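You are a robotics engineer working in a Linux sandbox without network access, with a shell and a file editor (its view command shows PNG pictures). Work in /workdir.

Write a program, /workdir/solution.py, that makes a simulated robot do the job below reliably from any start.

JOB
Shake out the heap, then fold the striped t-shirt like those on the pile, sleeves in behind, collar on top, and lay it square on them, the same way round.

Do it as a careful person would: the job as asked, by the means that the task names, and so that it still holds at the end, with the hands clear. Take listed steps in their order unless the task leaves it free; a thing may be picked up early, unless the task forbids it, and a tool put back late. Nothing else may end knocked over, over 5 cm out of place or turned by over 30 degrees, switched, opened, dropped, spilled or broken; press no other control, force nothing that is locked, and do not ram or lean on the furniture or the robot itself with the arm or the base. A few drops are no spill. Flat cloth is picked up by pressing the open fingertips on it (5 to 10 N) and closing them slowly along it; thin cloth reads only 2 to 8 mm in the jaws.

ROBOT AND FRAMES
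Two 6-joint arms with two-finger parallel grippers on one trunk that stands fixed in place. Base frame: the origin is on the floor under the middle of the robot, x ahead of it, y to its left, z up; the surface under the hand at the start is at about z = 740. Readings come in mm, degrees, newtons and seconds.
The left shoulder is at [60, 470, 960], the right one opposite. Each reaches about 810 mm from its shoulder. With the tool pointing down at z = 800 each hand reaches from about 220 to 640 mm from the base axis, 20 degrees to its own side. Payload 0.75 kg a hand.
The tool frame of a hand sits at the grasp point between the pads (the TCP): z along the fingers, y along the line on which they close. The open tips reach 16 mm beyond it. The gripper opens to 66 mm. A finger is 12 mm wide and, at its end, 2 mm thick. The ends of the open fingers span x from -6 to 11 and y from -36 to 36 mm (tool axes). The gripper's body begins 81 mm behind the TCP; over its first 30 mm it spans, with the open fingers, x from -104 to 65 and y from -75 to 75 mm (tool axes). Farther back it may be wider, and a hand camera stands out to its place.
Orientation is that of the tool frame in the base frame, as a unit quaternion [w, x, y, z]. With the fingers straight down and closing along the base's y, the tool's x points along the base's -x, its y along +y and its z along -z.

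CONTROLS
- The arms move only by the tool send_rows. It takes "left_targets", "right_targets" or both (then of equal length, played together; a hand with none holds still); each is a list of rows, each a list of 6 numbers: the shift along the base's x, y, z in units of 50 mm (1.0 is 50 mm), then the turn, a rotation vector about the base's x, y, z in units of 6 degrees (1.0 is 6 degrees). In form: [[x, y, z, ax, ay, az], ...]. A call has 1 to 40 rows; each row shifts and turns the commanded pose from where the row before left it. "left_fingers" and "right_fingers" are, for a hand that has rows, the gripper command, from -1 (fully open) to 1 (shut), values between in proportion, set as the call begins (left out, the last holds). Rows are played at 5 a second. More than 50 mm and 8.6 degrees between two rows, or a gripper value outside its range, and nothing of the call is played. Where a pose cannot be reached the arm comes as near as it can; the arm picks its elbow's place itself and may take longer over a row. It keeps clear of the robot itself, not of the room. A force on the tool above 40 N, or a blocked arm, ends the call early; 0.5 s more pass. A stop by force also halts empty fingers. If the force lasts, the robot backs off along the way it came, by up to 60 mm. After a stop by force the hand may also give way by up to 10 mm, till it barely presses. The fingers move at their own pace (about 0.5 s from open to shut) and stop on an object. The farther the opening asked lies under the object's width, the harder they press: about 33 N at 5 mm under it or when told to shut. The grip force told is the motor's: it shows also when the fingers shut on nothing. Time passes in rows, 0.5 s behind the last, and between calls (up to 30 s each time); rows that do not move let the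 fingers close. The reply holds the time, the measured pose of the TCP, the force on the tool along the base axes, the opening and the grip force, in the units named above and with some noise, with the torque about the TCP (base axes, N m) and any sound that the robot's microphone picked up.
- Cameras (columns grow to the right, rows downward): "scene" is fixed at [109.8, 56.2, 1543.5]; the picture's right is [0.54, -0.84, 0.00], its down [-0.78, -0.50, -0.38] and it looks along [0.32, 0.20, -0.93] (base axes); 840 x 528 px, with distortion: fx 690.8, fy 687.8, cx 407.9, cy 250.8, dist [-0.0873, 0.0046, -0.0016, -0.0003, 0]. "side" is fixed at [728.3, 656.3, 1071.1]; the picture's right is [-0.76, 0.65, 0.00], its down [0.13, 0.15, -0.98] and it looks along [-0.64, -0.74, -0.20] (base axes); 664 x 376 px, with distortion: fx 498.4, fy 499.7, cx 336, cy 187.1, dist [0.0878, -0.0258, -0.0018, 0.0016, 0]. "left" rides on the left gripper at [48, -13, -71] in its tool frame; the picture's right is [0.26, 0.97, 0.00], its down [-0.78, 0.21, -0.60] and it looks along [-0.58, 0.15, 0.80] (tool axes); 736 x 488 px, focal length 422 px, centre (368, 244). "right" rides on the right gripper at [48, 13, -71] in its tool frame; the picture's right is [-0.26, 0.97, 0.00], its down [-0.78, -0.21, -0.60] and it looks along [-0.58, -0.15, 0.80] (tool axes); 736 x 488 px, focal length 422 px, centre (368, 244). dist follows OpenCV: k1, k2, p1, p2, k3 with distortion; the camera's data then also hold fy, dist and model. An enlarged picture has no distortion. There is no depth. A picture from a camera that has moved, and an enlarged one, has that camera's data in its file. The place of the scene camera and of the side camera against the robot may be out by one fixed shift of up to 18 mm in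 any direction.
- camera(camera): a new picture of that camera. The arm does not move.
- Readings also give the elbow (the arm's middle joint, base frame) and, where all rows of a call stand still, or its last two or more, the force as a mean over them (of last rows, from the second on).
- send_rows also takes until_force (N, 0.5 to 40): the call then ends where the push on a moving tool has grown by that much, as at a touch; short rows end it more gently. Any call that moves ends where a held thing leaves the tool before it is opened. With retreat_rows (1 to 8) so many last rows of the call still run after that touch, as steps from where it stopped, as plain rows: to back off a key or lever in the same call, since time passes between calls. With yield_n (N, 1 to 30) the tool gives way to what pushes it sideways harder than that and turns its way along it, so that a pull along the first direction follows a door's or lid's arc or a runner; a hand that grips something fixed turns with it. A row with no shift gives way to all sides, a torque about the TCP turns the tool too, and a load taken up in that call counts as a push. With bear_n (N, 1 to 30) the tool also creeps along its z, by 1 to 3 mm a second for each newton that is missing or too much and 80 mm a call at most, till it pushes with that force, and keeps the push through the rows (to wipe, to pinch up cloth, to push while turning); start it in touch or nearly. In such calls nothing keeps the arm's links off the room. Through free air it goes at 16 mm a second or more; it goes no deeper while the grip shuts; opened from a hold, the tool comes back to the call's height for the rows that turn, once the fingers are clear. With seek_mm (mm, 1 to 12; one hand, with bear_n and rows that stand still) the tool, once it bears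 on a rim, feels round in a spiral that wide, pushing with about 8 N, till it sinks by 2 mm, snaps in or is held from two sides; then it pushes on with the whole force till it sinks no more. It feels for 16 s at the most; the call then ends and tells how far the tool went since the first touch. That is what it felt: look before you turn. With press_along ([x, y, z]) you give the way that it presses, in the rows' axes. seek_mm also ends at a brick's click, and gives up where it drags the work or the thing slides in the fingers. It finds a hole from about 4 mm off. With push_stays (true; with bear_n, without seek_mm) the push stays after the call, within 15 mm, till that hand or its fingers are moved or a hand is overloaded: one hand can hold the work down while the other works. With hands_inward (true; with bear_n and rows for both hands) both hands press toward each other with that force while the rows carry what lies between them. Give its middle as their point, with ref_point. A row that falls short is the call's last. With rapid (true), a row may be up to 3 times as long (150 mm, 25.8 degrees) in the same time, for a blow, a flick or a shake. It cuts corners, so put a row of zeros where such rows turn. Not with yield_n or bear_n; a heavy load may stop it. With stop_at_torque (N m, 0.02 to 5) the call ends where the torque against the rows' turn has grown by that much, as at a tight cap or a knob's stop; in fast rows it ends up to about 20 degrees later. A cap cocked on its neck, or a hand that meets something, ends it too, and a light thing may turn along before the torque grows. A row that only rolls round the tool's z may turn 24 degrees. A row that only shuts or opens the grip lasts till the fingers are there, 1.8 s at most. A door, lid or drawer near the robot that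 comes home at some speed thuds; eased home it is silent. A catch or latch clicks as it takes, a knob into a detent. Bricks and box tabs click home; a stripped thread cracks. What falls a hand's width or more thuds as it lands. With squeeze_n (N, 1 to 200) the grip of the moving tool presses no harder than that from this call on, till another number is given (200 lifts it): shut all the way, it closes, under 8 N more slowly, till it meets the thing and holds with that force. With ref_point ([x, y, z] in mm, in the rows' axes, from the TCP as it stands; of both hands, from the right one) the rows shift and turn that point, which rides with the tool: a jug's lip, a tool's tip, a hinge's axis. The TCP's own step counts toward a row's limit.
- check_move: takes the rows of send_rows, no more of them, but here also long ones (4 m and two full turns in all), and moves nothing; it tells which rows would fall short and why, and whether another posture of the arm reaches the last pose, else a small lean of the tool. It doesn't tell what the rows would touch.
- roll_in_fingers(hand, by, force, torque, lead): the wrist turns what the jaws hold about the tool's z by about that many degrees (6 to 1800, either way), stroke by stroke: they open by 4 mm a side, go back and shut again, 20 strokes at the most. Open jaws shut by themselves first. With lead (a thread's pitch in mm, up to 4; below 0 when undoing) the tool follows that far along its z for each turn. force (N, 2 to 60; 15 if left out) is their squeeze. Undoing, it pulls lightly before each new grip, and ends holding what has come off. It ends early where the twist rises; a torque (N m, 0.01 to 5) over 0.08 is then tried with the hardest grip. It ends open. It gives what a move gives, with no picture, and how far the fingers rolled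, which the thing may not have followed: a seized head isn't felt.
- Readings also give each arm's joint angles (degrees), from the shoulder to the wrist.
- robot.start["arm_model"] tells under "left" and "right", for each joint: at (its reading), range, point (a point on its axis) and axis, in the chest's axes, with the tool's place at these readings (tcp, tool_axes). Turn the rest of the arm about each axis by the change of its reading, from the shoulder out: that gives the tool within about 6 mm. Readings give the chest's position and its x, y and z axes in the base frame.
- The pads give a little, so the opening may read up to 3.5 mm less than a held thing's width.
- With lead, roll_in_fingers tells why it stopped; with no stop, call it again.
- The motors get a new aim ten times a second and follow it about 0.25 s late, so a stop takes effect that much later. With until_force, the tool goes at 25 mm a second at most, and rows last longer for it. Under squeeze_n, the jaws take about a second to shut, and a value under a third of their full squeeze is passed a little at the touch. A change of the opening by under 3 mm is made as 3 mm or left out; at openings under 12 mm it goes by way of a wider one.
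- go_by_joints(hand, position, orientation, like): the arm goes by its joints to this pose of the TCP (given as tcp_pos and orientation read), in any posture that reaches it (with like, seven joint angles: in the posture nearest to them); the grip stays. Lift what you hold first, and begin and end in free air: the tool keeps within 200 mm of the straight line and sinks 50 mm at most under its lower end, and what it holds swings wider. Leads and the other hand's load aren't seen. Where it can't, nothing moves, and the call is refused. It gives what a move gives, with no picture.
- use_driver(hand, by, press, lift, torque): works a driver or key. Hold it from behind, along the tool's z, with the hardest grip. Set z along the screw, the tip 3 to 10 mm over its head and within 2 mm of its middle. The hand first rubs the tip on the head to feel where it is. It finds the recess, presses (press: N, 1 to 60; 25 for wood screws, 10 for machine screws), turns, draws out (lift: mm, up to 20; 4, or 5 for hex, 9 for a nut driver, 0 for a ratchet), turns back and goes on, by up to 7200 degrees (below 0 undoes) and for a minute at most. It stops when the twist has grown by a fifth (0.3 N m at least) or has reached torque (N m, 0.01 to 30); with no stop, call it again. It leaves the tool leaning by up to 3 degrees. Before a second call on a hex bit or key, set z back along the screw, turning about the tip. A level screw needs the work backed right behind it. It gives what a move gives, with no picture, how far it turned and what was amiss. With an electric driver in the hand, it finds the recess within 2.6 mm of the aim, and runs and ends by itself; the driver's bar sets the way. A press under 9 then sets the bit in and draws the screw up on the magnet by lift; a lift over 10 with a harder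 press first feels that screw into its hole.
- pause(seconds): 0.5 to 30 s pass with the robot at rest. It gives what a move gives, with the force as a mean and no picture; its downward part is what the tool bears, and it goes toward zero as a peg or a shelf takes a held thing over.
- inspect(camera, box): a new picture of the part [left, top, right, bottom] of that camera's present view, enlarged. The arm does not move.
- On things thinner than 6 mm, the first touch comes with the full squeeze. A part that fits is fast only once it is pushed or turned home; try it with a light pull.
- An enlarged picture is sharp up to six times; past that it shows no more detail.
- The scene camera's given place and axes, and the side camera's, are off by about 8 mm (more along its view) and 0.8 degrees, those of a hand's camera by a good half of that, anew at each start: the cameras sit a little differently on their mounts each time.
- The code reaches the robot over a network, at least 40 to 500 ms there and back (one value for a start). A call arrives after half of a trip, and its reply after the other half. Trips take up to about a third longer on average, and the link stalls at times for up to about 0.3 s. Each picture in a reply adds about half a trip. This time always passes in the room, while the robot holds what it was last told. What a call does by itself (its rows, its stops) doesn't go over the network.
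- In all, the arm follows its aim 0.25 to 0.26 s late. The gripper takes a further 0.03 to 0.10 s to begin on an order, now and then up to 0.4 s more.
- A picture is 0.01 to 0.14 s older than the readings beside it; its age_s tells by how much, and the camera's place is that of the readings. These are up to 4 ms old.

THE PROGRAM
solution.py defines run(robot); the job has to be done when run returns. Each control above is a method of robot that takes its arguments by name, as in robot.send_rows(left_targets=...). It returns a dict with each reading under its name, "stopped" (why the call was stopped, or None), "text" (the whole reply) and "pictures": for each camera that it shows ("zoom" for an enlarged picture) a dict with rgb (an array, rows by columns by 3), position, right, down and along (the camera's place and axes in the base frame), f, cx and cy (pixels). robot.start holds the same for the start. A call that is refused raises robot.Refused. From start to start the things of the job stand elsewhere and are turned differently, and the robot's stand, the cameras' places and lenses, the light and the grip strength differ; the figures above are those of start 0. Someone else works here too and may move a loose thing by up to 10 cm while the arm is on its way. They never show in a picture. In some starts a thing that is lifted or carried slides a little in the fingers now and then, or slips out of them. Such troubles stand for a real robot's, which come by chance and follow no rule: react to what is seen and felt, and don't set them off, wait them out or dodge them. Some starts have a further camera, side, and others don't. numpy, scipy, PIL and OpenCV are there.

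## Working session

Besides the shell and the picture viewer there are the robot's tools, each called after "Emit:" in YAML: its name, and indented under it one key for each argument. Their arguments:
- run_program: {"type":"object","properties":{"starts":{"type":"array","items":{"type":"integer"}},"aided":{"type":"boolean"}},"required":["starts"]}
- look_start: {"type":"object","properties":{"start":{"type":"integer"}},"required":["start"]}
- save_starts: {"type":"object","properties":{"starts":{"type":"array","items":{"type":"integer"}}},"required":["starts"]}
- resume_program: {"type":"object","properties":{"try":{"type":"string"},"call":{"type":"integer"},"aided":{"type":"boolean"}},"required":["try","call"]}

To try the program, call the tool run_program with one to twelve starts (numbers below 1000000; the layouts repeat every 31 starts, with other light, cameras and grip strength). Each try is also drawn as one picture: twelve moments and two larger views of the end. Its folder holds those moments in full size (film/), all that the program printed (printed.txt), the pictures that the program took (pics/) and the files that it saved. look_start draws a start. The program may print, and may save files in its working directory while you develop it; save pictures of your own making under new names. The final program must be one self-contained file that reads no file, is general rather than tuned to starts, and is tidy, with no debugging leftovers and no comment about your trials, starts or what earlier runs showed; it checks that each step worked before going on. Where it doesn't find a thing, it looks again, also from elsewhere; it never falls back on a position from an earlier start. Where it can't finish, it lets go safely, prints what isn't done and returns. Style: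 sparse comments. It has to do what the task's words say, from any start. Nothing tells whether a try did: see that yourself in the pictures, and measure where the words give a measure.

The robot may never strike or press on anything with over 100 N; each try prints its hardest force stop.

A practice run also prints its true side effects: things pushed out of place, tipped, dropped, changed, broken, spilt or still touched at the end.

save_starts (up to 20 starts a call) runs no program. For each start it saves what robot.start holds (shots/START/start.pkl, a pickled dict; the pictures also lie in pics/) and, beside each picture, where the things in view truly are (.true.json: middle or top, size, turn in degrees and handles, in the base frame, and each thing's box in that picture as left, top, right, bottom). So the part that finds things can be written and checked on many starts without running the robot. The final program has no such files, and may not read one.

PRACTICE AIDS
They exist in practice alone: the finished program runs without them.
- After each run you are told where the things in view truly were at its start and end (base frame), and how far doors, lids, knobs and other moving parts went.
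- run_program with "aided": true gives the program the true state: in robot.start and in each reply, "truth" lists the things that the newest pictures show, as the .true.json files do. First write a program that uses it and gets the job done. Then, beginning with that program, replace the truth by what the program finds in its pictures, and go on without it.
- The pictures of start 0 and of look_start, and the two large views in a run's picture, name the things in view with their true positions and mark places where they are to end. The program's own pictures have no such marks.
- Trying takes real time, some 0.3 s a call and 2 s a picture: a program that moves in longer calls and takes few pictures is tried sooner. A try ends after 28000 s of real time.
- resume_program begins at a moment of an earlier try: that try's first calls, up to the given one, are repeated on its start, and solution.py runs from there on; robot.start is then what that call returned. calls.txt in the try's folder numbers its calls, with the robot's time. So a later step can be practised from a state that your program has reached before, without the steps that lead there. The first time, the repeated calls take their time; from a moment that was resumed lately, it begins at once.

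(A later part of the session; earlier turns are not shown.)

View /workdir/view/m.jpg

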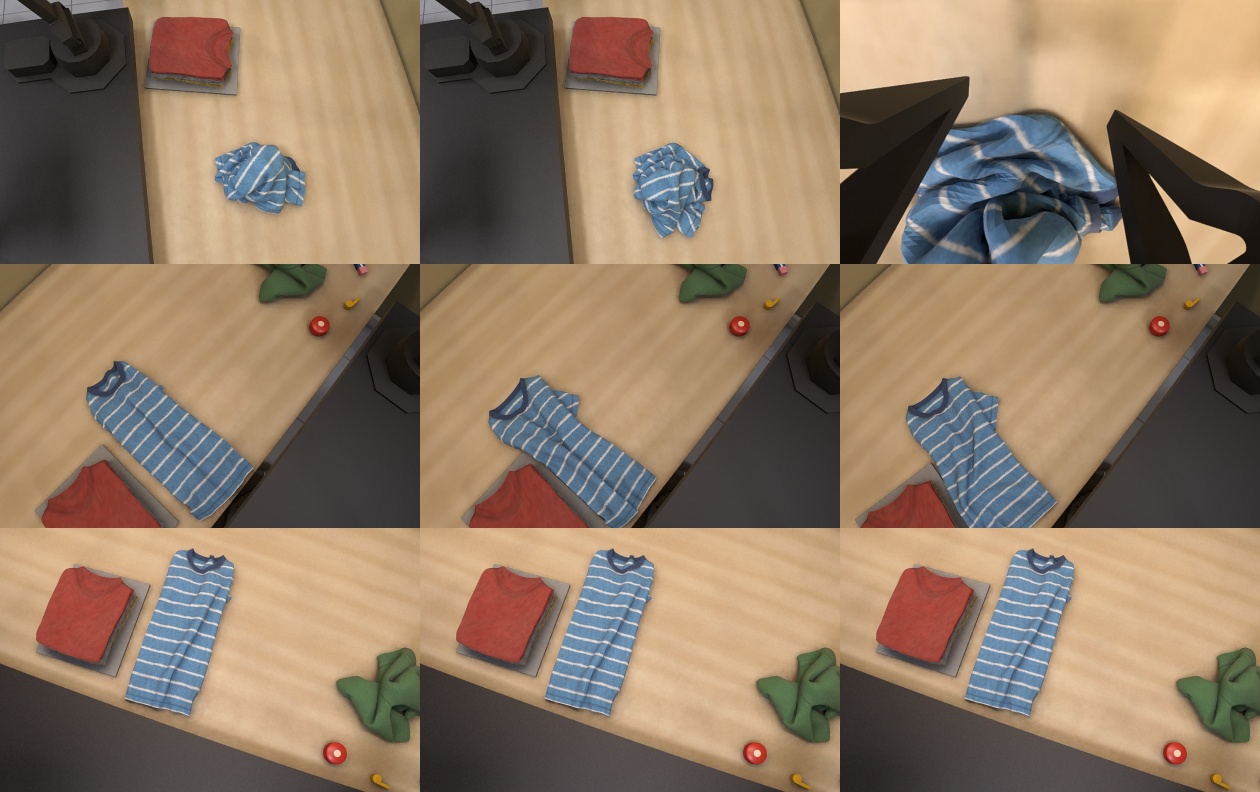

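```bash
cd /workdir; ls; cat dev/mk.sh; wc -l dev/core.py dev/vision.py dev/task.py; cat dev/core.py
```

```text
dev
log.txt
pics
runs
shots
solution.py
start0
view
#!/bin/sh
# mk.sh: debug build; mk.sh final: stripped build
cd /workdir
cat dev/core.py dev/vision.py dev/task.py > solution.py
[ "$1" = final ] && sed -i '/  #D$/d' solution.py
python3 -m py_compile solution.py && rm -rf __pycache__
  214 dev/core.py
  112 dev/vision.py
  462 dev/task.py
  788 total
"""Shake out the striped t-shirt, fold it and lay it on the pile.

Lengths are mm and angles degrees, in the base frame. A pose is that of the fingertips.
"""
import time  #D
from contextlib import suppress

import cv2
import numpy as np
from scipy.optimize import minimize
from scipy.spatial.transform import Rotation

TABLE = 740.0
HANDS = ("left", "right")
SIDE = {"left": 1.0, "right": -1.0}
UP = np.array([0.0, 0.0, 1.0])
TIP = 16.0
JAW = 66.0
PILE = (229.0, 189.0)
PILE_TOP = 811.0
GRIPPER_BODY = np.array([[x, y * k, z] for x, y in ((65, 15), (20, 75), (-20, 75), (-104, 10))
                         for k in (-1, 1) for z in (-97, -127)], float)
np.set_printoptions(suppress=True, precision=0, linewidth=200)  #D
LOG = open("log.txt", "w")  #D
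def log(*a): print(*a, file=LOG, flush=True)  #D
def truth(reply, name): return next((t for t in reply.get("truth") or [] if name in t["name"]), None)  #D


class Trouble(Exception):
    """A step did not work."""


def unit(v):
    return np.asarray(v, float) / (np.linalg.norm(v) + 1e-12)


def heading(v):
    return float(np.degrees(np.arctan2(v[1], v[0])))


def way(angle):
    return np.array([np.cos(np.radians(angle)), np.sin(np.radians(angle)), 0.0])


def wrap(angle, span=360.0):
    return (angle + span / 2) % span - span / 2


def turned(rotvec):
    return cv2.Rodrigues(np.asarray(rotvec, float))[0]


def turn_between(start, end):
    return Rotation.from_matrix(end @ start.T).as_rotvec()


class Frame:
    """A place and a heading on a level surface; call it with (ahead, left, up)."""

    def __init__(self, origin, angle, z=TABLE):
        self.origin = np.array([origin[0], origin[1], z], float)
        self.angle = float(angle)
        self.ahead, self.left = way(angle), way(angle + 90)

    def __call__(self, ahead=0.0, left=0.0, up=0.0):
        return self.origin + self.ahead * ahead + self.left * left + UP * up

    def local(self, points):
        return (np.asarray(points)[..., :2] - self.origin[:2]) @ np.array([self.ahead[:2], self.left[:2]]).T

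    def __repr__(self): return f"({self.origin[0]:.0f},{self.origin[1]:.0f} @{self.angle:.1f})"  #D


def leaned(rot, lean, toward):
    return turned(way(toward - 90) * np.radians(lean)) @ rot


def tool(yaw=0.0, lean=0.0, toward=None):
    """The tool pointing down, turned by yaw, its tip leaning toward a heading (by default the yaw)."""
    return leaned(turned(UP * np.radians(yaw)) @ np.diag([-1.0, 1.0, -1.0]), lean, yaw if toward is None else toward)


def shoulder(hand):
    return np.array([60.0, 470.0 * SIDE[hand], 960.0])


def margin(hand, tip, rot):
    """About how far a pose lies inside the arm's reach."""
    upper_arm, forearm, wrist_to_tip = 305.9, 300.0, 215.7
    wrist = tip - rot[:, 2] * wrist_to_tip - shoulder(hand)
    out, dist = np.hypot(wrist[0], wrist[1]), np.linalg.norm(wrist)
    if dist > 604:
        return 604 - dist
    cosine = (upper_arm ** 2 + dist ** 2 - forearm ** 2) / (2 * upper_arm * dist)
    tilt = np.arctan2(out, wrist[2]) - np.arccos(np.clip(cosine, -1, 1))
    elbow = upper_arm * (np.sin(tilt) * unit([wrist[0], wrist[1], 0]) + np.cos(tilt) * UP)
    bend = np.degrees(np.arccos(np.clip(unit(wrist - elbow) @ rot[:, 2], -1, 1)))
    return min(604 - dist, (81.3 - np.degrees(tilt)) * 2, (126 - bend) * 3, out - 70)


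def within_reach(hand, tip, rot, need=12.0):
    """The orientation, tipped away from the shoulder as far as reaching the point needs."""
    away = unit(tip - shoulder(hand))
    axis = unit(np.cross(rot[:, 2], away))
    most = np.arccos(np.clip(rot[:, 2] @ away, -1, 1))
    tries = (turned(axis * angle) @ rot for angle in np.arange(0, most, 0.015))
    return next((r for r in tries if margin(hand, tip, r) >= need), turned(axis * most) @ rot)


def base_gap(tip, rot):
    """How far the gripper's body stays from the robot's own base plate."""
    body = tip + GRIPPER_BODY @ rot.T
    return np.maximum(body[:, 0] - 184, body[:, 2] - 847).min()


def level_grip(hand, tip, yaw, lean=0.0, slack=30):
    """The (yaw, lean) nearest to the wanted ones that reaches the point with both fingertips level."""
    pressed, need = tip - UP * 7, np.interp(tip[0], [280, 450], [12, 22])

    def cost(option):
        rot = tool(*option)
        lack = max(0.0, need - margin(hand, tip, rot)) + max(0.0, -base_gap(pressed, rot))
        return abs(option[0] - yaw) * 1.2 + abs(option[1] - lean) + 30 * lack

    return min(((yaw + off, tilt) for off in range(-slack, slack + 1, 5) for tilt in range(-32, 33, 2)), key=cost)


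class Arms:
    def __init__(self, robot):
        self.robot = robot
        self.last = robot.start
        self.aim = {h: self.pose(h) for h in HANDS}
        self.t0 = time.time()  #D

    def pose(self, hand):
        w, x, y, z = self.last[hand + "_orientation"]
        rot = Rotation.from_quat([x, y, z, w]).as_matrix()
        return np.array(self.last[hand + "_tcp_pos"], float) + rot[:, 2] * TIP, rot

    def width(self, hand):
        return self.last[hand + "_gripper_width"]

    def _between(self, start, end, step, turn):
        """Reachable poses on the straight way between two sets of poses."""
        spin = {h: turn_between(start[h][1], end[h][1]) for h in end}
        count = max(max(np.linalg.norm(end[h][0] - start[h][0]) / step, np.degrees(np.linalg.norm(spin[h])) / turn)
                    for h in end)
        count = max(1, int(np.ceil(count - 1e-6)))
        for k in range(1, count + 1):
            yield {h: (start[h][0] + (end[h][0] - start[h][0]) * k / count, turned(spin[h] * k / count) @ start[h][1])
                   for h in end}

    def path(self, points, step=44.0, opening=None, **extra):
        """Go through the points, each a dict of hand: (tip, orientation); a point may carry its own step."""
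        hands = [h for h in HANDS if any(h in p for p in points)]
        turn = 24.0 if extra.get("rapid") else 8.0
        rows = {h: [] for h in hands}
        wanted = {h: self.aim[h] for h in hands}
        for point in points:
            goal = {h: point.get(h, wanted[h]) for h in hands}
            pace = point.get("step", step)
            for poses in self._between(wanted, goal, pace, turn):
                poses = {h: (tip, within_reach(h, tip, rot)) for h, (tip, rot) in poses.items()}
                for row in list(self._between(dict(self.aim), poses, pace, turn)):
                    for h, (tip, rot) in row.items():
                        shift = tip - rot[:, 2] * TIP - self.aim[h][0] + self.aim[h][1][:, 2] * TIP
                        rows[h].append([*shift / 50, *np.degrees(turn_between(self.aim[h][1], rot)) / 6])
                        self.aim[h] = (tip, rot)
            wanted = goal
        if opening is not None:
            extra.update({h + "_fingers": 1 - 2 * opening / JAW for h in hands})
        for first in range(0, len(rows[hands[0]]), 40):
            self._send({h: rows[h][first:first + 40] for h in hands}, **extra)

    def move(self, poses, **how):
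        self.path([poses], **how)

    def _send(self, rows, **extra):
        self._call(rows, self.robot.send_rows, **{h + "_targets": r for h, r in rows.items()}, **extra)

    def _call(self, hands, control, **arguments):
        try:
            self.last = control(**arguments)
            fault = self.last["stopped"] or ("out of reach" in self.last["text"] and "out of reach")
        except self.robot.Refused as refusal:
            fault = refusal
        if fault:
            self.say("!!")  #D
            self.aim.update({h: self.pose(h) for h in hands})
            raise Trouble(f"a move was cut short ({fault})")

    def settle(self, hand, tip, rot):
        """Go to a pose by the joints, which also clears what a stopped move left between aim and command."""
        x, y, z, w = Rotation.from_matrix(rot).as_quat()
        self._call([hand], self.robot.go_by_joints, hand=hand, position=list(tip - rot[:, 2] * TIP),
                   orientation=[w, x, y, z], like=[0, -10, 0, 100, 0, 85, 0])
        self.aim[hand] = (tip, rot)

    def fingers(self, hands, opening):
        self._send({h: [[0] * 6] for h in hands}, **{h + "_fingers": 1 - 2 * opening / JAW for h in hands})

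    def wait(self, hands, rows):
        self._send({h: [[0] * 6] * rows for h in hands})

    def shifted(self, hands, by):
        return {h: (self.aim[h][0] + by, self.aim[h][1]) for h in hands}

    def say(self, tag=""):  #D
        r = self.last  #D
        log(f"{tag} t={r['t']} real={time.time()-self.t0:.0f}", *[f"{h[0]}:{self.pose(h)[0]} e{self.pose(h)[0]-self.aim[h][0]} F{np.array(r[h+'_ft_force'])} w{r[h+'_gripper_width']}" for h in HANDS])  #D
        extra = [l[:170] for l in r['text'].split('\n') if not l.startswith(('t:', 'left_', 'right_', 'chest', 'left joints', 'right joints', 'stops so'))]  #D
        if extra: log('   ', extra)  #D
        s = truth(r, 'striped')  #D
        if s: log('    hem', *np.array(s['own_corners'][:2]), 'slv', *np.array(s['own_corners'][2:]), 'neck', np.array(s['neck']), s['lies_open'], s['top_z'])  #D
```

```bash
cd /workdir; cat dev/vision.py
```

```text
GRID = 2.0
SPOTS = np.dstack(np.meshgrid(np.arange(176, 780, GRID), np.arange(-620, 840, GRID), indexing="ij"))


def project(picture, points):
    """The pixels of points, and whether the picture shows them."""
    offset = points - picture["position"]
    depth = offset @ picture["along"]
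    x, y = (offset @ picture[axis] / np.maximum(depth, 1.0) for axis in ("right", "down"))
    k1, k2, p1, p2, k3 = picture.get("dist", np.zeros(5))
    r2 = x * x + y * y
    radial = 1 + r2 * (k1 + r2 * (k2 + r2 * k3))
    u = (x * radial + 2 * p1 * x * y + p2 * (r2 + 2 * x * x)) * picture["f"] + picture["cx"]
    v = (y * radial + 2 * p2 * x * y + p1 * (r2 + 2 * y * y)) * picture.get("fy", picture["f"]) + picture["cy"]
    rows, columns = picture["rgb"].shape[:2]
    return u, v, (depth > 1) & (r2 < 1.5) & (u > 1) & (u < columns - 2) & (v > 1) & (v < rows - 2)


def tints(rgb):
    """Log green-to-red, blue-to-red and brightness, relative to the table's wood."""
    level = np.log(cv2.GaussianBlur(rgb.astype(np.float32), (0, 0), 0.8) + 4)
    tint = np.dstack([level[..., 1] - level[..., 0], level[..., 2] - level[..., 0], level.mean(axis=2)])
    some = tint[::4, ::4].reshape(-1, 3)
    warm = some[(some[:, 0] > -0.5) & (some[:, 0] < 0) & (some[:, 1] < some[:, 0] - 0.07) & (some[:, 2] > 4.2)]
    if len(warm) < 200:
        raise Trouble("the table does not show in the picture")
    return tint - np.median(warm[warm[:, 2] >= np.median(warm[:, 2])], axis=0)


def morph(mask, operation, size):
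    disc = cv2.getStructuringElement(cv2.MORPH_ELLIPSE, (int(size / GRID) | 1,) * 2)
    return cv2.morphologyEx(mask.astype(np.uint8), operation, disc) > 0


def blobs(mask, least):
    """The connected parts of a mask with at least this area, largest first."""
    _, labels, stats, _ = cv2.connectedComponentsWithStats(mask.astype(np.uint8))
    order = 1 + np.argsort(-stats[1:, cv2.CC_STAT_AREA])
    return [labels == k for k in order if stats[k, cv2.CC_STAT_AREA] * GRID ** 2 >= least]


def extreme(points, direction, band=5.0):
    """The middle of the points that lie farthest along a direction."""
    reach = points @ unit(direction[:2])
    return on_table(points[reach > reach.max() - band].mean(axis=0))


def on_table(point):
    return np.array([point[0], point[1], TABLE], float)


class View:
    """A picture laid onto a level plane, with a mask for each kind of thing."""

    def __init__(self, picture, z, shift=(0.0, 0.0)):
        u, v, self.inside = project(picture, np.dstack([SPOTS - shift, np.full(SPOTS.shape[:2], z)]))
        tint = cv2.remap(tints(picture["rgb"]), u.astype(np.float32), v.astype(np.float32), cv2.INTER_LINEAR)
        green, blue, self.light = np.moveaxis(tint, 2, 0)
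        cloth = self.inside & (green > 0.15) & ((blue > 0.55) & (self.light > -1.0) | (blue > 0.78) & (self.light > -2.2))
        self.shirt = morph(morph(morph(cloth, cv2.MORPH_OPEN, 4), cv2.MORPH_CLOSE, 20), cv2.MORPH_OPEN, 6)
        self.red = self.inside & (green < -0.33) & (self.light > -1.8)
        self.green = self.inside & (green > 0.25) & (blue < green * 0.9) & (self.light > -1.8)
        self.known = self.inside & (self.shirt | self.red | self.green | (self.light > -1.0))
        self.tint = tint  #D

    def largest(self, mask, name, least=6000):
        found = blobs(mask, least)
        if not found:
            raise Trouble(f"the {name} is not in sight")
        return found[0]

    def shows(self, point, radius=6):
        """Whether the surroundings of a point can be seen."""
        near = np.linalg.norm(SPOTS - point[:2], axis=2) < radius
        return near.any() and self.known[near].all()


def far_ends(points):
    """The two points that lie farthest apart, by the hand on whose side they are."""
    hull = cv2.convexHull(points.astype(np.float32))[:, 0]
    gaps = np.linalg.norm(hull[:, None] - hull, axis=2)
    right, left = sorted(hull[list(np.unravel_index(gaps.argmax(), gaps.shape))], key=lambda p: p[1])
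    return {"left": on_table(left), "right": on_table(right)}


def edges(points, frame, stations):
    """The (left, right) edges of an outline at distances along a frame; NaN where it has none."""
    ahead, left = frame.local(points).T
    cuts = [left[abs(ahead - station) < 4] for station in stations]
    return np.array([(cut.max() + 1, cut.min() - 1) if len(cut) else (np.nan, np.nan) for cut in cuts])


def fit_top(view, mask, angle=None):
    """The frame of the pile's rectangular top, of which a part may be hidden; its angle may be known."""
    rim = view.known & morph(mask, cv2.MORPH_GRADIENT, 14)
    points, sign = SPOTS[rim], np.where(mask[rim], 1.0, -1.0)
    half = np.array(PILE) / 2 - (3, 1)

    def misfit(pose):
        return -sign @ np.tanh((half - abs(Frame(pose, pose[2]).local(points))).min(axis=1) / 3)

    guesses = []
    for turn in range(-44, 45, 4) if angle is None else [angle]:
        axes = Frame((0, 0), turn)
        low, high = np.percentile(axes.local(points[sign > 0]), [1, 99], axis=0)
        guesses += [(*axes(ahead, left)[:2], turn) for ahead in (low[0] + half[0], high[0] - half[0])
                    for left in (low[1] + half[1], high[1] - half[1])]
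    simplex = min(guesses, key=misfit) + np.vstack([np.zeros(3), np.diag([5.0, 5.0, 3.0 * (angle is None)])])
    pose = minimize(misfit, simplex[0], method="Nelder-Mead", options={"initial_simplex": simplex, "xatol": 0.2}).x
    return Frame(pose, pose[2], PILE_TOP)
```

```bash
cd /workdir; sed -n 1,420p dev/task.py
```

```text
PARK = {h: (np.array([330.0, 560.0 * SIDE[h], 1080.0]), tool()) for h in HANDS}
BOARD_SIDE = 113.5
SHIRT_LENGTH = 423.0
HOLDS = 1.3


def pair(frame, ahead, apart, up, yaw, lean, toward):
    """Mirrored poses of both hands about a frame's middle line; yaw and toward count inward."""
    return {h: (frame(ahead, apart * SIDE[h], up), tool(frame.angle - yaw * SIDE[h], lean, frame.angle - toward * SIDE[h]))
            for h in HANDS}


def reaches(hand, point, grip):
    return margin(hand, point, tool(*grip)) >= 10 and base_gap(point - UP * 7, tool(*grip)) > -3


def free_band(view):
    """The right and left limits of the free table between the shorts and the pile."""
    shorts = [SPOTS[part][:, 1].max() for part in blobs(view.green, 600)]
    pile = [SPOTS[part][:, 1].min() for part in blobs(view.red & (SPOTS[..., 1] > 0), 600)]
    return max([y for y in shorts if y < 0], default=-400.0), min(pile, default=400.0)


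class Job:
    def __init__(self, robot):
        self.robot, self.arms = robot, Arms(robot)
        self.shift = np.zeros(2)
        self.shirt = self.pile = self.pile_home = self.home_post = None
        self.shaken = self.stacked = False

    def attempt(self, step, *arguments, tries=3):
        for remaining in reversed(range(tries)):
            try:
                return step(*arguments)
            except Trouble as trouble:
                print(f"{step.__name__}: {trouble}")
                log('TROUBLE', step.__name__, trouble)  #D
                self.let_go()
                if not remaining:
                    raise

    def let_go(self):
        """Lay down whatever is held and park the hands."""
        arms = self.arms
        holding = [h for h in HANDS if HOLDS / 2 < arms.width(h) < 15 and arms.aim[h][0][2] > TABLE + 120]
        if holding:
            with suppress(Trouble):
                middle = np.mean([arms.aim[h][0] for h in holding], axis=0)
                arms.path([arms.shifted(holding, np.array(spot) - middle)
                           for spot in ((520, 0, max(middle[2], 1080)), (290, 0, TABLE + 35))])
        with suppress(Trouble):
            arms.fingers(HANDS, 45)
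        for h in HANDS:
            with suppress(Trouble):
                arms.move(arms.shifted([h], UP * max(0.0, 980 - arms.aim[h][0][2])))
        for h in HANDS:
            with suppress(Trouble):
                arms.move({h: PARK[h]})
            with suppress(Trouble):
                arms.settle(h, *PARK[h])

    def picture(self, camera):
        reply = self.robot.camera(camera=camera)
        self.arms.last = dict(self.arms.last, truth=reply.get("truth"))  #D
        return reply["pictures"][camera]

    def look(self, z=TABLE + 6):
        self.arms.move(PARK)
        return View(self.picture("scene"), z, self.shift)

    def find_shirt(self, z=TABLE + 6):
        """A view of the shirt, from a hand if the scene camera has none, and the points that it covers."""
        view = self.look(z)
        for hand in HANDS:
            if not blobs(view.shirt, 12000):
                self.arms.move({**PARK, hand: (np.array([290.0, 130 * SIDE[hand], 1080.0]), tool())}, opening=JAW)
                view = View(self.picture(hand), z)
        return view, SPOTS[view.largest(view.shirt, "shirt")]

    def look_closely(self, spots):
        """Follow the cloth to its outermost points with the hands' cameras; spots maps hand to (point, outward, yaw)."""
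        found, unsure = {h: spots[h][0] for h in spots}, list(spots)
        for hover in (100, 20, 20, 20):
            poses = {}
            for h in unsure:
                rot = within_reach(h, found[h] + UP * 50, tool(spots[h][2]), need=35)
                poses[h] = (np.maximum(found[h] - rot @ (-22, 0, 50), (222, -np.inf, 0)), rot)
            self.arms.path([{h: (tip + UP * hover, rot) for h, (tip, rot) in poses.items()}, poses], opening=JAW)
            for h in poses:
                view, guess = View(self.picture(h), TABLE + 4), found[h]
                near = view.shirt & (np.linalg.norm(SPOTS - guess[:2], axis=2) < 75)
                found[h] = extreme(SPOTS[view.largest(near, "shirt", 300)], spots[h][1])
                log('  peek', h, guess, found[h] - guess)  #D
                if np.linalg.norm(found[h] - guess) < 35:
                    unsure.remove(h)
            if not unsure:
                return found
        raise Trouble("the shirt is not where it was seen")

    def pinch(self, grips, middle=None, opening=40.0, hover=130.0, wanted=HOLDS):
        """Pinch up the cloth; grips maps hand to (point, (yaw, lean)).

        A catch thinner than wanted is tried again, deeper and nearer to the cloth's middle.
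        """
        def at(up):
            inward = {h: 0 if middle is None else unit(middle - grips[h][0]) * 9 * misses for h in thin}
            return {h: (grips[h][0] + inward[h] + UP * up, tool(*grips[h][1])) for h in thin}

        thin = list(grips)
        log('  grips', grips)  #D
        for misses, depth in enumerate((7, 11, 13)):
            wide = min(JAW, opening + 6 * misses)
            if misses:
                self.arms.fingers(thin, wide)
            self.arms.path([at(28 if misses else hover), at(12), dict(at(-depth), step=10)], opening=wide)
            self.arms.say('press')  #D
            self.arms.fingers(thin, 0)
            self.arms.say('shut')  #D
            thin = [h for h in thin if self.arms.width(h) < (HOLDS if misses else wanted)]
            if not thin:
                return
        raise Trouble("the fingers did not catch the cloth")

    def check_hold(self):
        if min(self.arms.width(h) for h in HANDS) < HOLDS / 2:
            raise Trouble("the cloth slipped from the fingers")

    def release(self, hands, opening):
        self.arms.fingers(hands, opening)
        self.arms.move(self.arms.shifted(hands, UP * 110))

    def shake(self, top, depth, times):
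        top = {h: (tip, within_reach(h, tip, rot)) for h, (tip, rot) in top.items()}
        low = {h: (tip - UP * depth, rot) for h, (tip, rot) in top.items()}
        self.arms.path([low, low, top, top] * times, step=148, rapid=True)
        self.check_hold()

    def see_pile(self, post=None):
        """The pile's top as the scene camera sees it, or the left hand's from a post; None if too little shows."""
        z = PILE_TOP + (18 if self.stacked else -5)
        if post is None:
            view = self.look(z)
        else:
            rot = tool(-105, -37, -90)
            self.arms.move({"left": (post - rot @ (48, -13, -87), rot)}, opening=JAW)
            view = View(self.picture("left"), z)
        tops = blobs(view.shirt if self.stacked else view.red, 0.35 * PILE[0] * PILE[1])
        top = fit_top(view, tops[0], self.pile.angle if self.stacked and self.pile else None) if tops else None
        t = truth(self.arms.last, 'red t') or truth(self.arms.last, 'board'); log('  pile', post, top, t and (t['centre'], t['yaw'] + 90))  #D
        return top

    def find_pile(self):
        """Look for the pile, with the hand too if need be, and note where it stood at first."""
        top, post = self.see_pile(), None
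        if not top:
            sightings = (self.see_pile(np.array([380.0, y, 1150.0])) for y in (520, 340, 680))
            rough = next(filter(None, sightings), None)
            post = rough and rough(0, 0, 280)
            top = rough and self.see_pile(post)
        if not top:
            raise Trouble("the pile is not in sight")
        if not self.pile_home:
            self.pile_home, self.home_post = top, post
        self.pile = top
        return top

    def push_board(self, travel, turn, drift):
        """One push of two fingertips on the board's side, which moves it left, round and ahead by so much."""
        arms, start, side = self.arms, self.pile, -np.sign(travel)

        def board(part):
            middle = Frame(start.origin, start.angle + turn * part / 2)
            return Frame(middle(drift * part, travel * part), start.angle + turn * part, PILE_TOP)

        def at(part, gap=0.0, up=6.0):
            frame = board(part)
            tip = on_table(frame(offset, side * (BOARD_SIDE + gap))) + UP * up
            return {"left": (tip, tool(frame.angle - 90 * side, 8))}

        offset = np.clip((115.0 ** 2 * np.radians(turn) + side * BOARD_SIDE * drift) / travel, -80, 80)
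        offset += max(0.0, 270 - min(at(part, gap)["left"][0][0] for part in (0, 1) for gap in (0, 45)))
        log('  push', start, 'travel %.0f turn %.0f drift %.0f offset %.0f' % (travel, turn, drift, offset), '->', board(1))  #D
        arms.move({"left": (at(0, 45, 200)["left"][0], tool())}, opening=JAW)
        arms.path([at(0, 45, 140), at(0, 45, 26), dict(at(0, 45), step=10)])
        self.pile = None
        course = [at(0, 45)] * 4 + [at(part) for part in np.linspace(0, 1, 5)] + [at(1, -5)]
        arms.path(course, step=18, bear_n=1.5, press_along=[0, 0, -1])
        arms.say('pushed')  #D
        above = at(1, 40, 230)["left"][0]
        arms.path([at(1, 20, 22), at(1, 40, 150), {"left": (above, tool())}])
        arms.settle("left", above, tool())
        if self.stacked:
            self.pile = board(1)

    def move_pile(self, goal, slack):
        """Slide the pile on its board to within slack (mm, degrees) of a frame."""
        for _ in range(7):
            pile = self.pile or self.find_pile()
            turn = wrap(goal.angle - pile.angle)
            drift, travel = Frame(pile.origin, pile.angle + turn / 2).local(goal.origin)
            if abs(travel) < slack[0] and abs(drift) < slack[0] + 5 and abs(turn) < slack[1]:
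                return
            needed, detour = 3.3 * abs(turn), 3 * abs(drift) - abs(travel)
            if detour > 3 * slack[0]:
                turn, travel = turn / 2, max(travel, 0) + detour / 2
            elif abs(turn) > 8 and abs(travel) > needed + 40:
                if abs(pile.angle) > abs(goal.angle):
                    drift, travel = 0.0, np.sign(travel) * needed
                else:
                    via = Frame(goal.origin, goal.angle - turn / 2)(0, -np.sign(travel) * needed)
                    turn, (drift, travel) = 0.0, pile.local(via)
            elif abs(travel) < needed * 0.6 and abs(turn) >= slack[1]:
                turn, travel = turn / 2, needed / 2
            turn = np.clip(turn, -abs(travel) / 2.9, abs(travel) / 2.9)
            self.push_board(travel, turn, np.clip(drift, -0.33 * abs(travel), 0.33 * abs(travel)))
        raise Trouble("the pile's board does not go where it is pushed")

    def make_room(self):
        view = self.look(PILE_TOP - 5)
        if free_band(view)[1] < 245 or not view.shows(np.array([360.0, 245.0]), 50):
            pile = self.find_pile()
            if pile.origin[1] < 365:
                self.move_pile(Frame((pile.origin[0], 385), 0), (45, 25))

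    def sleeve_ends(self):
        """The two ends of a heap, or the far corners of a shirt that was laid down before, and its middle."""
        view, points = self.find_shirt(TABLE + 10)
        ends = {h: extreme(points, np.array([0.7, SIDE[h]])) for h in HANDS} if self.shaken else far_ends(points)
        self.arms.say('heap'); log('  ends', ends, free_band(view), len(points) * 4)  #D
        return ends, on_table(points.mean(axis=0)), free_band(view)

    def shake_out(self):
        """Lift the heap by its sleeves, shake it and lay it down with the hem near."""
        ends, middle, (right, left) = self.sleeve_ends()

        def grip(hand):
            inward = unit(middle - ends[hand])
            point = ends[hand] + inward * 26
            return point, level_grip(hand, point, heading(inward), 20, 60)

        if not reaches("right", *grip("right")):
            inward = unit(middle - ends["right"])
            point = ends["right"] + inward * 30
            self.pinch({"left": (point, level_grip("left", point, heading(inward) - 180, 0, 40))}, middle)
            pull = unit(on_table((430, -20)) - point) * 85
            self.arms.path([self.arms.shifted(["left"], UP * 30), self.arms.shifted(["left"], UP * 22 + pull)], step=25)
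            self.release(["left"], 50)
            ends, middle, (right, left) = self.sleeve_ends()
        seen = self.look_closely({h: (ends[h], ends[h] - middle, grip(h)[1][0]) for h in HANDS})
        ends, middle = seen, middle + np.mean([seen[h] - ends[h] for h in HANDS], axis=0)
        self.pinch({h: grip(h) for h in HANDS}, middle, hover=55)
        lane = Frame((0, np.clip(0, right + 200, left - 290)), 0, 0)

        def hang(x, z, lean=25):
            return pair(lane, x, 205, z, 90, lean, 60)

        self.shaken = True
        self.arms.path([self.arms.shifted(HANDS, UP * 100), hang(430, 1190)])
        self.shake(hang(430, 1190), 140, 2)
        self.arms.path([hang(272, 1070), hang(272, 1010), hang(535, 772, 10)])
        self.arms.say('laid')  #D
        self.check_hold()
        self.release(HANDS, 50)

    def hem_corners(self):
        """Find the hem's corners closely, and from them how far off the scene camera places things."""
        view, points = self.find_shirt()
        outward = {h: np.array([-1.0, SIDE[h], 0.0]) for h in HANDS}
        guesses = {h: extreme(points, outward[h]) for h in HANDS}
        self.arms.say('first'); log('  corners', guesses, len(points) * GRID ** 2, free_band(view))  #D
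        corners = self.look_closely({h: (guesses[h], outward[h], 0.0) for h in HANDS})
        if not 255 < np.linalg.norm(corners["left"] - corners["right"]) < 345:
            raise Trouble("the hem does not lie open")
        errors = [corners[h] - guesses[h] for h in HANDS
                  if view.shows(guesses[h], 16) and np.linalg.norm(corners[h] - guesses[h]) < 35]
        if errors:
            error = np.mean(errors, axis=0)
            self.shift += error[:2]
            if self.pile_home and self.home_post is None:
                self.pile_home.origin += error
        log('  shift', self.shift)  #D
        return corners, free_band(view)[0]

    def spread(self):
        """Lift the shirt by its hem, so that the collar falls free, and lay it out flat with the collar away."""
        corners, right = self.hem_corners()
        hem = Frame((corners["left"] + corners["right"]) / 2, heading(corners["left"] - corners["right"]) - 90)
        spots = {h: corners[h] + hem.ahead * max(12, 240 - corners[h][0]) - hem.left * SIDE[h] * 21 for h in HANDS}
        self.pinch({h: (spots[h], level_grip(h, spots[h], hem.angle)) for h in HANDS}, hem(130), hover=55, wanted=2.1)
        lane = Frame((0, np.clip(right + 165, 0, 15)), 0, 0)

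        def hang(x, z, lean=30):
            return pair(lane, x, 132, z, 15, lean, 30)

        self.arms.path([self.arms.shifted(HANDS, np.array([30.0, 0.0, 70.0])), hang(330, 900, 15), hang(450, 1260)])
        self.shake(hang(450, 1260), 100, 1)
        self.arms.move(hang(645, 1230))
        self.arms.wait(HANDS, 2)
        self.arms.path([hang(645, 1160), hang(280, 800, 10), hang(234, 762, 0)])
        self.arms.say('laid')  #D
        self.check_hold()
        self.release(HANDS, 35)
        self.shirt, length, width, _ = self.outline(318)
        self.arms.say('second')  #D
        if length < SHIRT_LENGTH - 25 or width < 295:
            raise Trouble("the shirt does not lie flat")

    def outline(self, width):
        """The shirt's frame, at the collar's end of its middle line, its length, its body's width and its points.

        What the camera does not see of it is made up from the size that it should have.
        """
        view = self.look()
        points = SPOTS[view.largest(view.shirt, "shirt")]
        hem, end = np.percentile(points[:, 0], [1.5, 99.9]) + (-6, 2)
        stations = np.arange(hem + 30, end - 25, 8)
        sides = edges(points, Frame((0, 0), 0), stations)
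        seen = np.array([[view.shows(np.array([x, y])) for y in both + (12, -12)] for x, both in zip(stations, sides)])
        body = stations < hem + 230
        usable = seen.all(axis=1) | seen.any(axis=1) & body
        if usable.sum() < 12:
            raise Trouble("the shirt's sides are not in sight")
        middles = np.nanmean(np.where(seen, sides - (width / 2, -width / 2), np.nan)[usable], axis=1)
        line, last = np.polyfit(stations[usable], middles, 1), stations[usable].max()
        if not all(view.shows(np.array([end + 12, np.polyval(line, last) + y])) for y in (-45, 45)):
            end = max(end, hem + SHIRT_LENGTH)
        frame = Frame((end, np.polyval(line, (last + end) / 2)), np.degrees(np.arctan(line[0])))
        widths = sides[seen.all(axis=1) & body] @ (1, -1)
        log('  outline', frame, 'hem', hem, 'last', last, *edges(points, frame, [-390, -300, -205, -120, -50]).T)  #D
        return frame, end - hem, np.median(widths) if len(widths) else width, points

    def fold_side(self, hand):
        """Lift one side along the line of its fold and lower it so that the edge and sleeve slide in beneath."""
        shirt, side, other = self.shirt, SIDE[hand], HANDS[hand == "left"]
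        spots = {hand: shirt(min(-41, 602 - shirt.origin[0]), 82 * side),
                 other: shirt(max(-381, 264 - shirt.origin[0]), 80 * side)}
        grips = {h: level_grip(h, spots[h], shirt.angle) for h in HANDS}
        self.pinch({h: (spots[h], grips[h]) for h in HANDS}, shirt(-210, 80 * side), opening=34)
        lifted = {h: tool(*grips[h]) for h in HANDS}
        lowered = {h: leaned(tool(grips[h][0], min(grips[h][1], 0)), 22, shirt.angle - 90 * side) for h in HANDS}
        course = ((60, 70, lifted), (145, 140, lifted), (125, 105, lowered), (55, 42, lowered), (8, 18, lowered))
        self.arms.path([{h: (np.minimum(spots[h] - shirt.left * side * inward + UP * up, (610 - up / 5, np.inf, np.inf)), rots[h]) for h in HANDS}
                        for inward, up, rots in course], step=30)
        self.arms.say('under')  #D
        self.check_hold()
        self.release(HANDS, 22)
        view = self.look()
        wide = shirt.local(SPOTS[view.largest(view.shirt, "shirt")])[:, 1] * side
        self.arms.say('half'); log('  wide', wide.max())  #D
        if wide.max() > 120:
            raise Trouble(f"the {hand} side is not folded in")

    def strip(self):
        shirt, length, width, points = self.outline(176)
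        if length < SHIRT_LENGTH - 35 or not 150 < width < 205 or abs(shirt.angle) > 11:
            raise Trouble("the shirt is not folded to a straight strip")
        return shirt, points

    def fetch_pile(self):
        """Bring the pile beside the folded strip, where both hands reach it."""
        points = self.strip()[1]
        self.arms.say('strip')  #D
        beside = points[points[:, 0] < 490, 1].max() + 126
        self.move_pile(Frame((np.clip(self.find_pile().origin[0], 338, 345), beside), 1), (16, 9))

    def hang_over(self, frame, ahead, up, apart=48, yaw=-110, lean=45):
        """Both hands close together and leaning apart, turned no farther to the right than the wrists allow."""
        spin = turned(UP * np.radians(max(0.0, -2 - frame.angle)))
        return {h: (tip, spin @ rot) for h, (tip, rot) in pair(frame, ahead, apart, up, yaw, lean, 80).items()}

    def pinch_across(self, line):
        grips = {"left": (line(0, 54), (line.angle + 90, -5)), "right": (line(0, -54), (line.angle - 90, -28))}
        self.pinch(grips, opening=62, wanted=5.0)

    def lay_on_pile(self):
        """Lower the hanging shirt at the pile's far end and draw its fold to the near end."""
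        self.check_hold()
        self.arms.move(self.hang_over(self.pile, 115, 255), step=35)
        self.arms.say('over')  #D
        self.check_hold()
        course = ((115, 205), (7, 88), (-53, 45, 54, -95, 36), (-91, 22, 57, -85, 30))
        self.arms.path([self.hang_over(self.pile, *spot) for spot in course], step=35)
        self.arms.say('placed'); self.picture('scene')  #D
        self.stacked = True
        self.release(HANDS, 26)

    def stack(self):
        """Lift the strip by its middle, so that it folds in half, and lay it on the pile, hem half first."""
        shirt = self.strip()[0]
        middle = Frame(shirt(-226), shirt.angle)
        self.pinch_across(middle)
        self.arms.path([self.hang_over(middle, 30, 70, 54, -90, 20), self.hang_over(middle, 50, 325)], step=35)
        self.arms.say('up')  #D
        self.lay_on_pile()

    def bundle(self, tag):
        view = self.look(PILE_TOP + 18)
        mask = view.largest(view.shirt, "folded shirt")
        points, top = SPOTS[mask], fit_top(view, mask)
        local = self.pile.local(points)
        low, high = local.min(axis=0) - 1, local.max(axis=0) + 1
        self.arms.say(tag)  #D
        try: self.picture('side')  #D
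        except self.robot.Refused: pass  #D
        log('BUNDLE', self.pile, 'fit', self.pile.local(top.origin), round(top.angle - self.pile.angle), 'x', low[0].round(), high[0].round(), 'y', low[1].round(), high[1].round(), 'fill %.2f' % (len(points) * 4 / np.prod(high - low)))  #D
        return top

    def lay_again(self, top):
        """Take the folded shirt by its fold, lift it and lay it down anew."""
        fold = Frame(top(-88), top.angle, PILE_TOP + 9)
        self.pinch_across(fold)
        self.arms.path([self.hang_over(fold, 35, 40, 54, -90, 25), self.hang_over(fold, 100, 110),
                        self.hang_over(fold, 175, 250)], step=35)
        self.arms.say('up')  #D
        self.lay_on_pile()

    def check_bundle(self):
        self.lay_again(self.bundle('bundle'))
```

```bash
cd /workdir; sed -n 420,900p dev/task.py
```

```text
        self.lay_again(self.bundle('bundle'))
        self.bundle('again')
        return True

    def put_pile_back(self):
        """Push the pile to where it stood, as seen from the same place as then."""
        goal = home = self.pile_home
        for slack in ((15, 10), (18, 15), (18, 15)):
            self.move_pile(goal, slack)
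            seen = self.see_pile(self.home_post)
            if not seen or np.linalg.norm(seen.origin - self.pile.origin) > 60:
                self.find_pile()
                seen = self.pile
            log('  back', home, 'reckoned', self.pile, 'seen', seen)  #D
            if np.linalg.norm(home.origin - seen.origin) < 30:
                self.arms.move(PARK)
                self.arms.say('end'); self.picture('scene')  #D
                return
            goal = Frame(self.pile.origin + home.origin - seen.origin, home.angle)
        raise Trouble("the pile's board does not go where it is pushed")


def run(robot):
    job = Job(robot)
    try:
        job.attempt(job.make_room)
        job.attempt(job.shake_out)
        job.attempt(job.spread)
        for hand in HANDS:
            job.attempt(job.fold_side, hand)
        job.attempt(job.fetch_pile, tries=4)
        job.attempt(job.stack, tries=2)
        if not job.attempt(job.check_bundle, tries=1):
            print("Not done: the shirt is on the pile, but not square with its edges.")
    except Trouble as trouble:
        print(f"Not done: the shirt is not folded on the pile, as {trouble}.")
    except Exception:  #D
        import traceback; log(traceback.format_exc()); print('EXC', traceback.format_exc().split('\n')[-2])  #D
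    try:
        if job.pile_home:
            job.attempt(job.put_pile_back)
    except Trouble as trouble:
        print(f"Not done: the pile is not back in its place, as {trouble}.")
```

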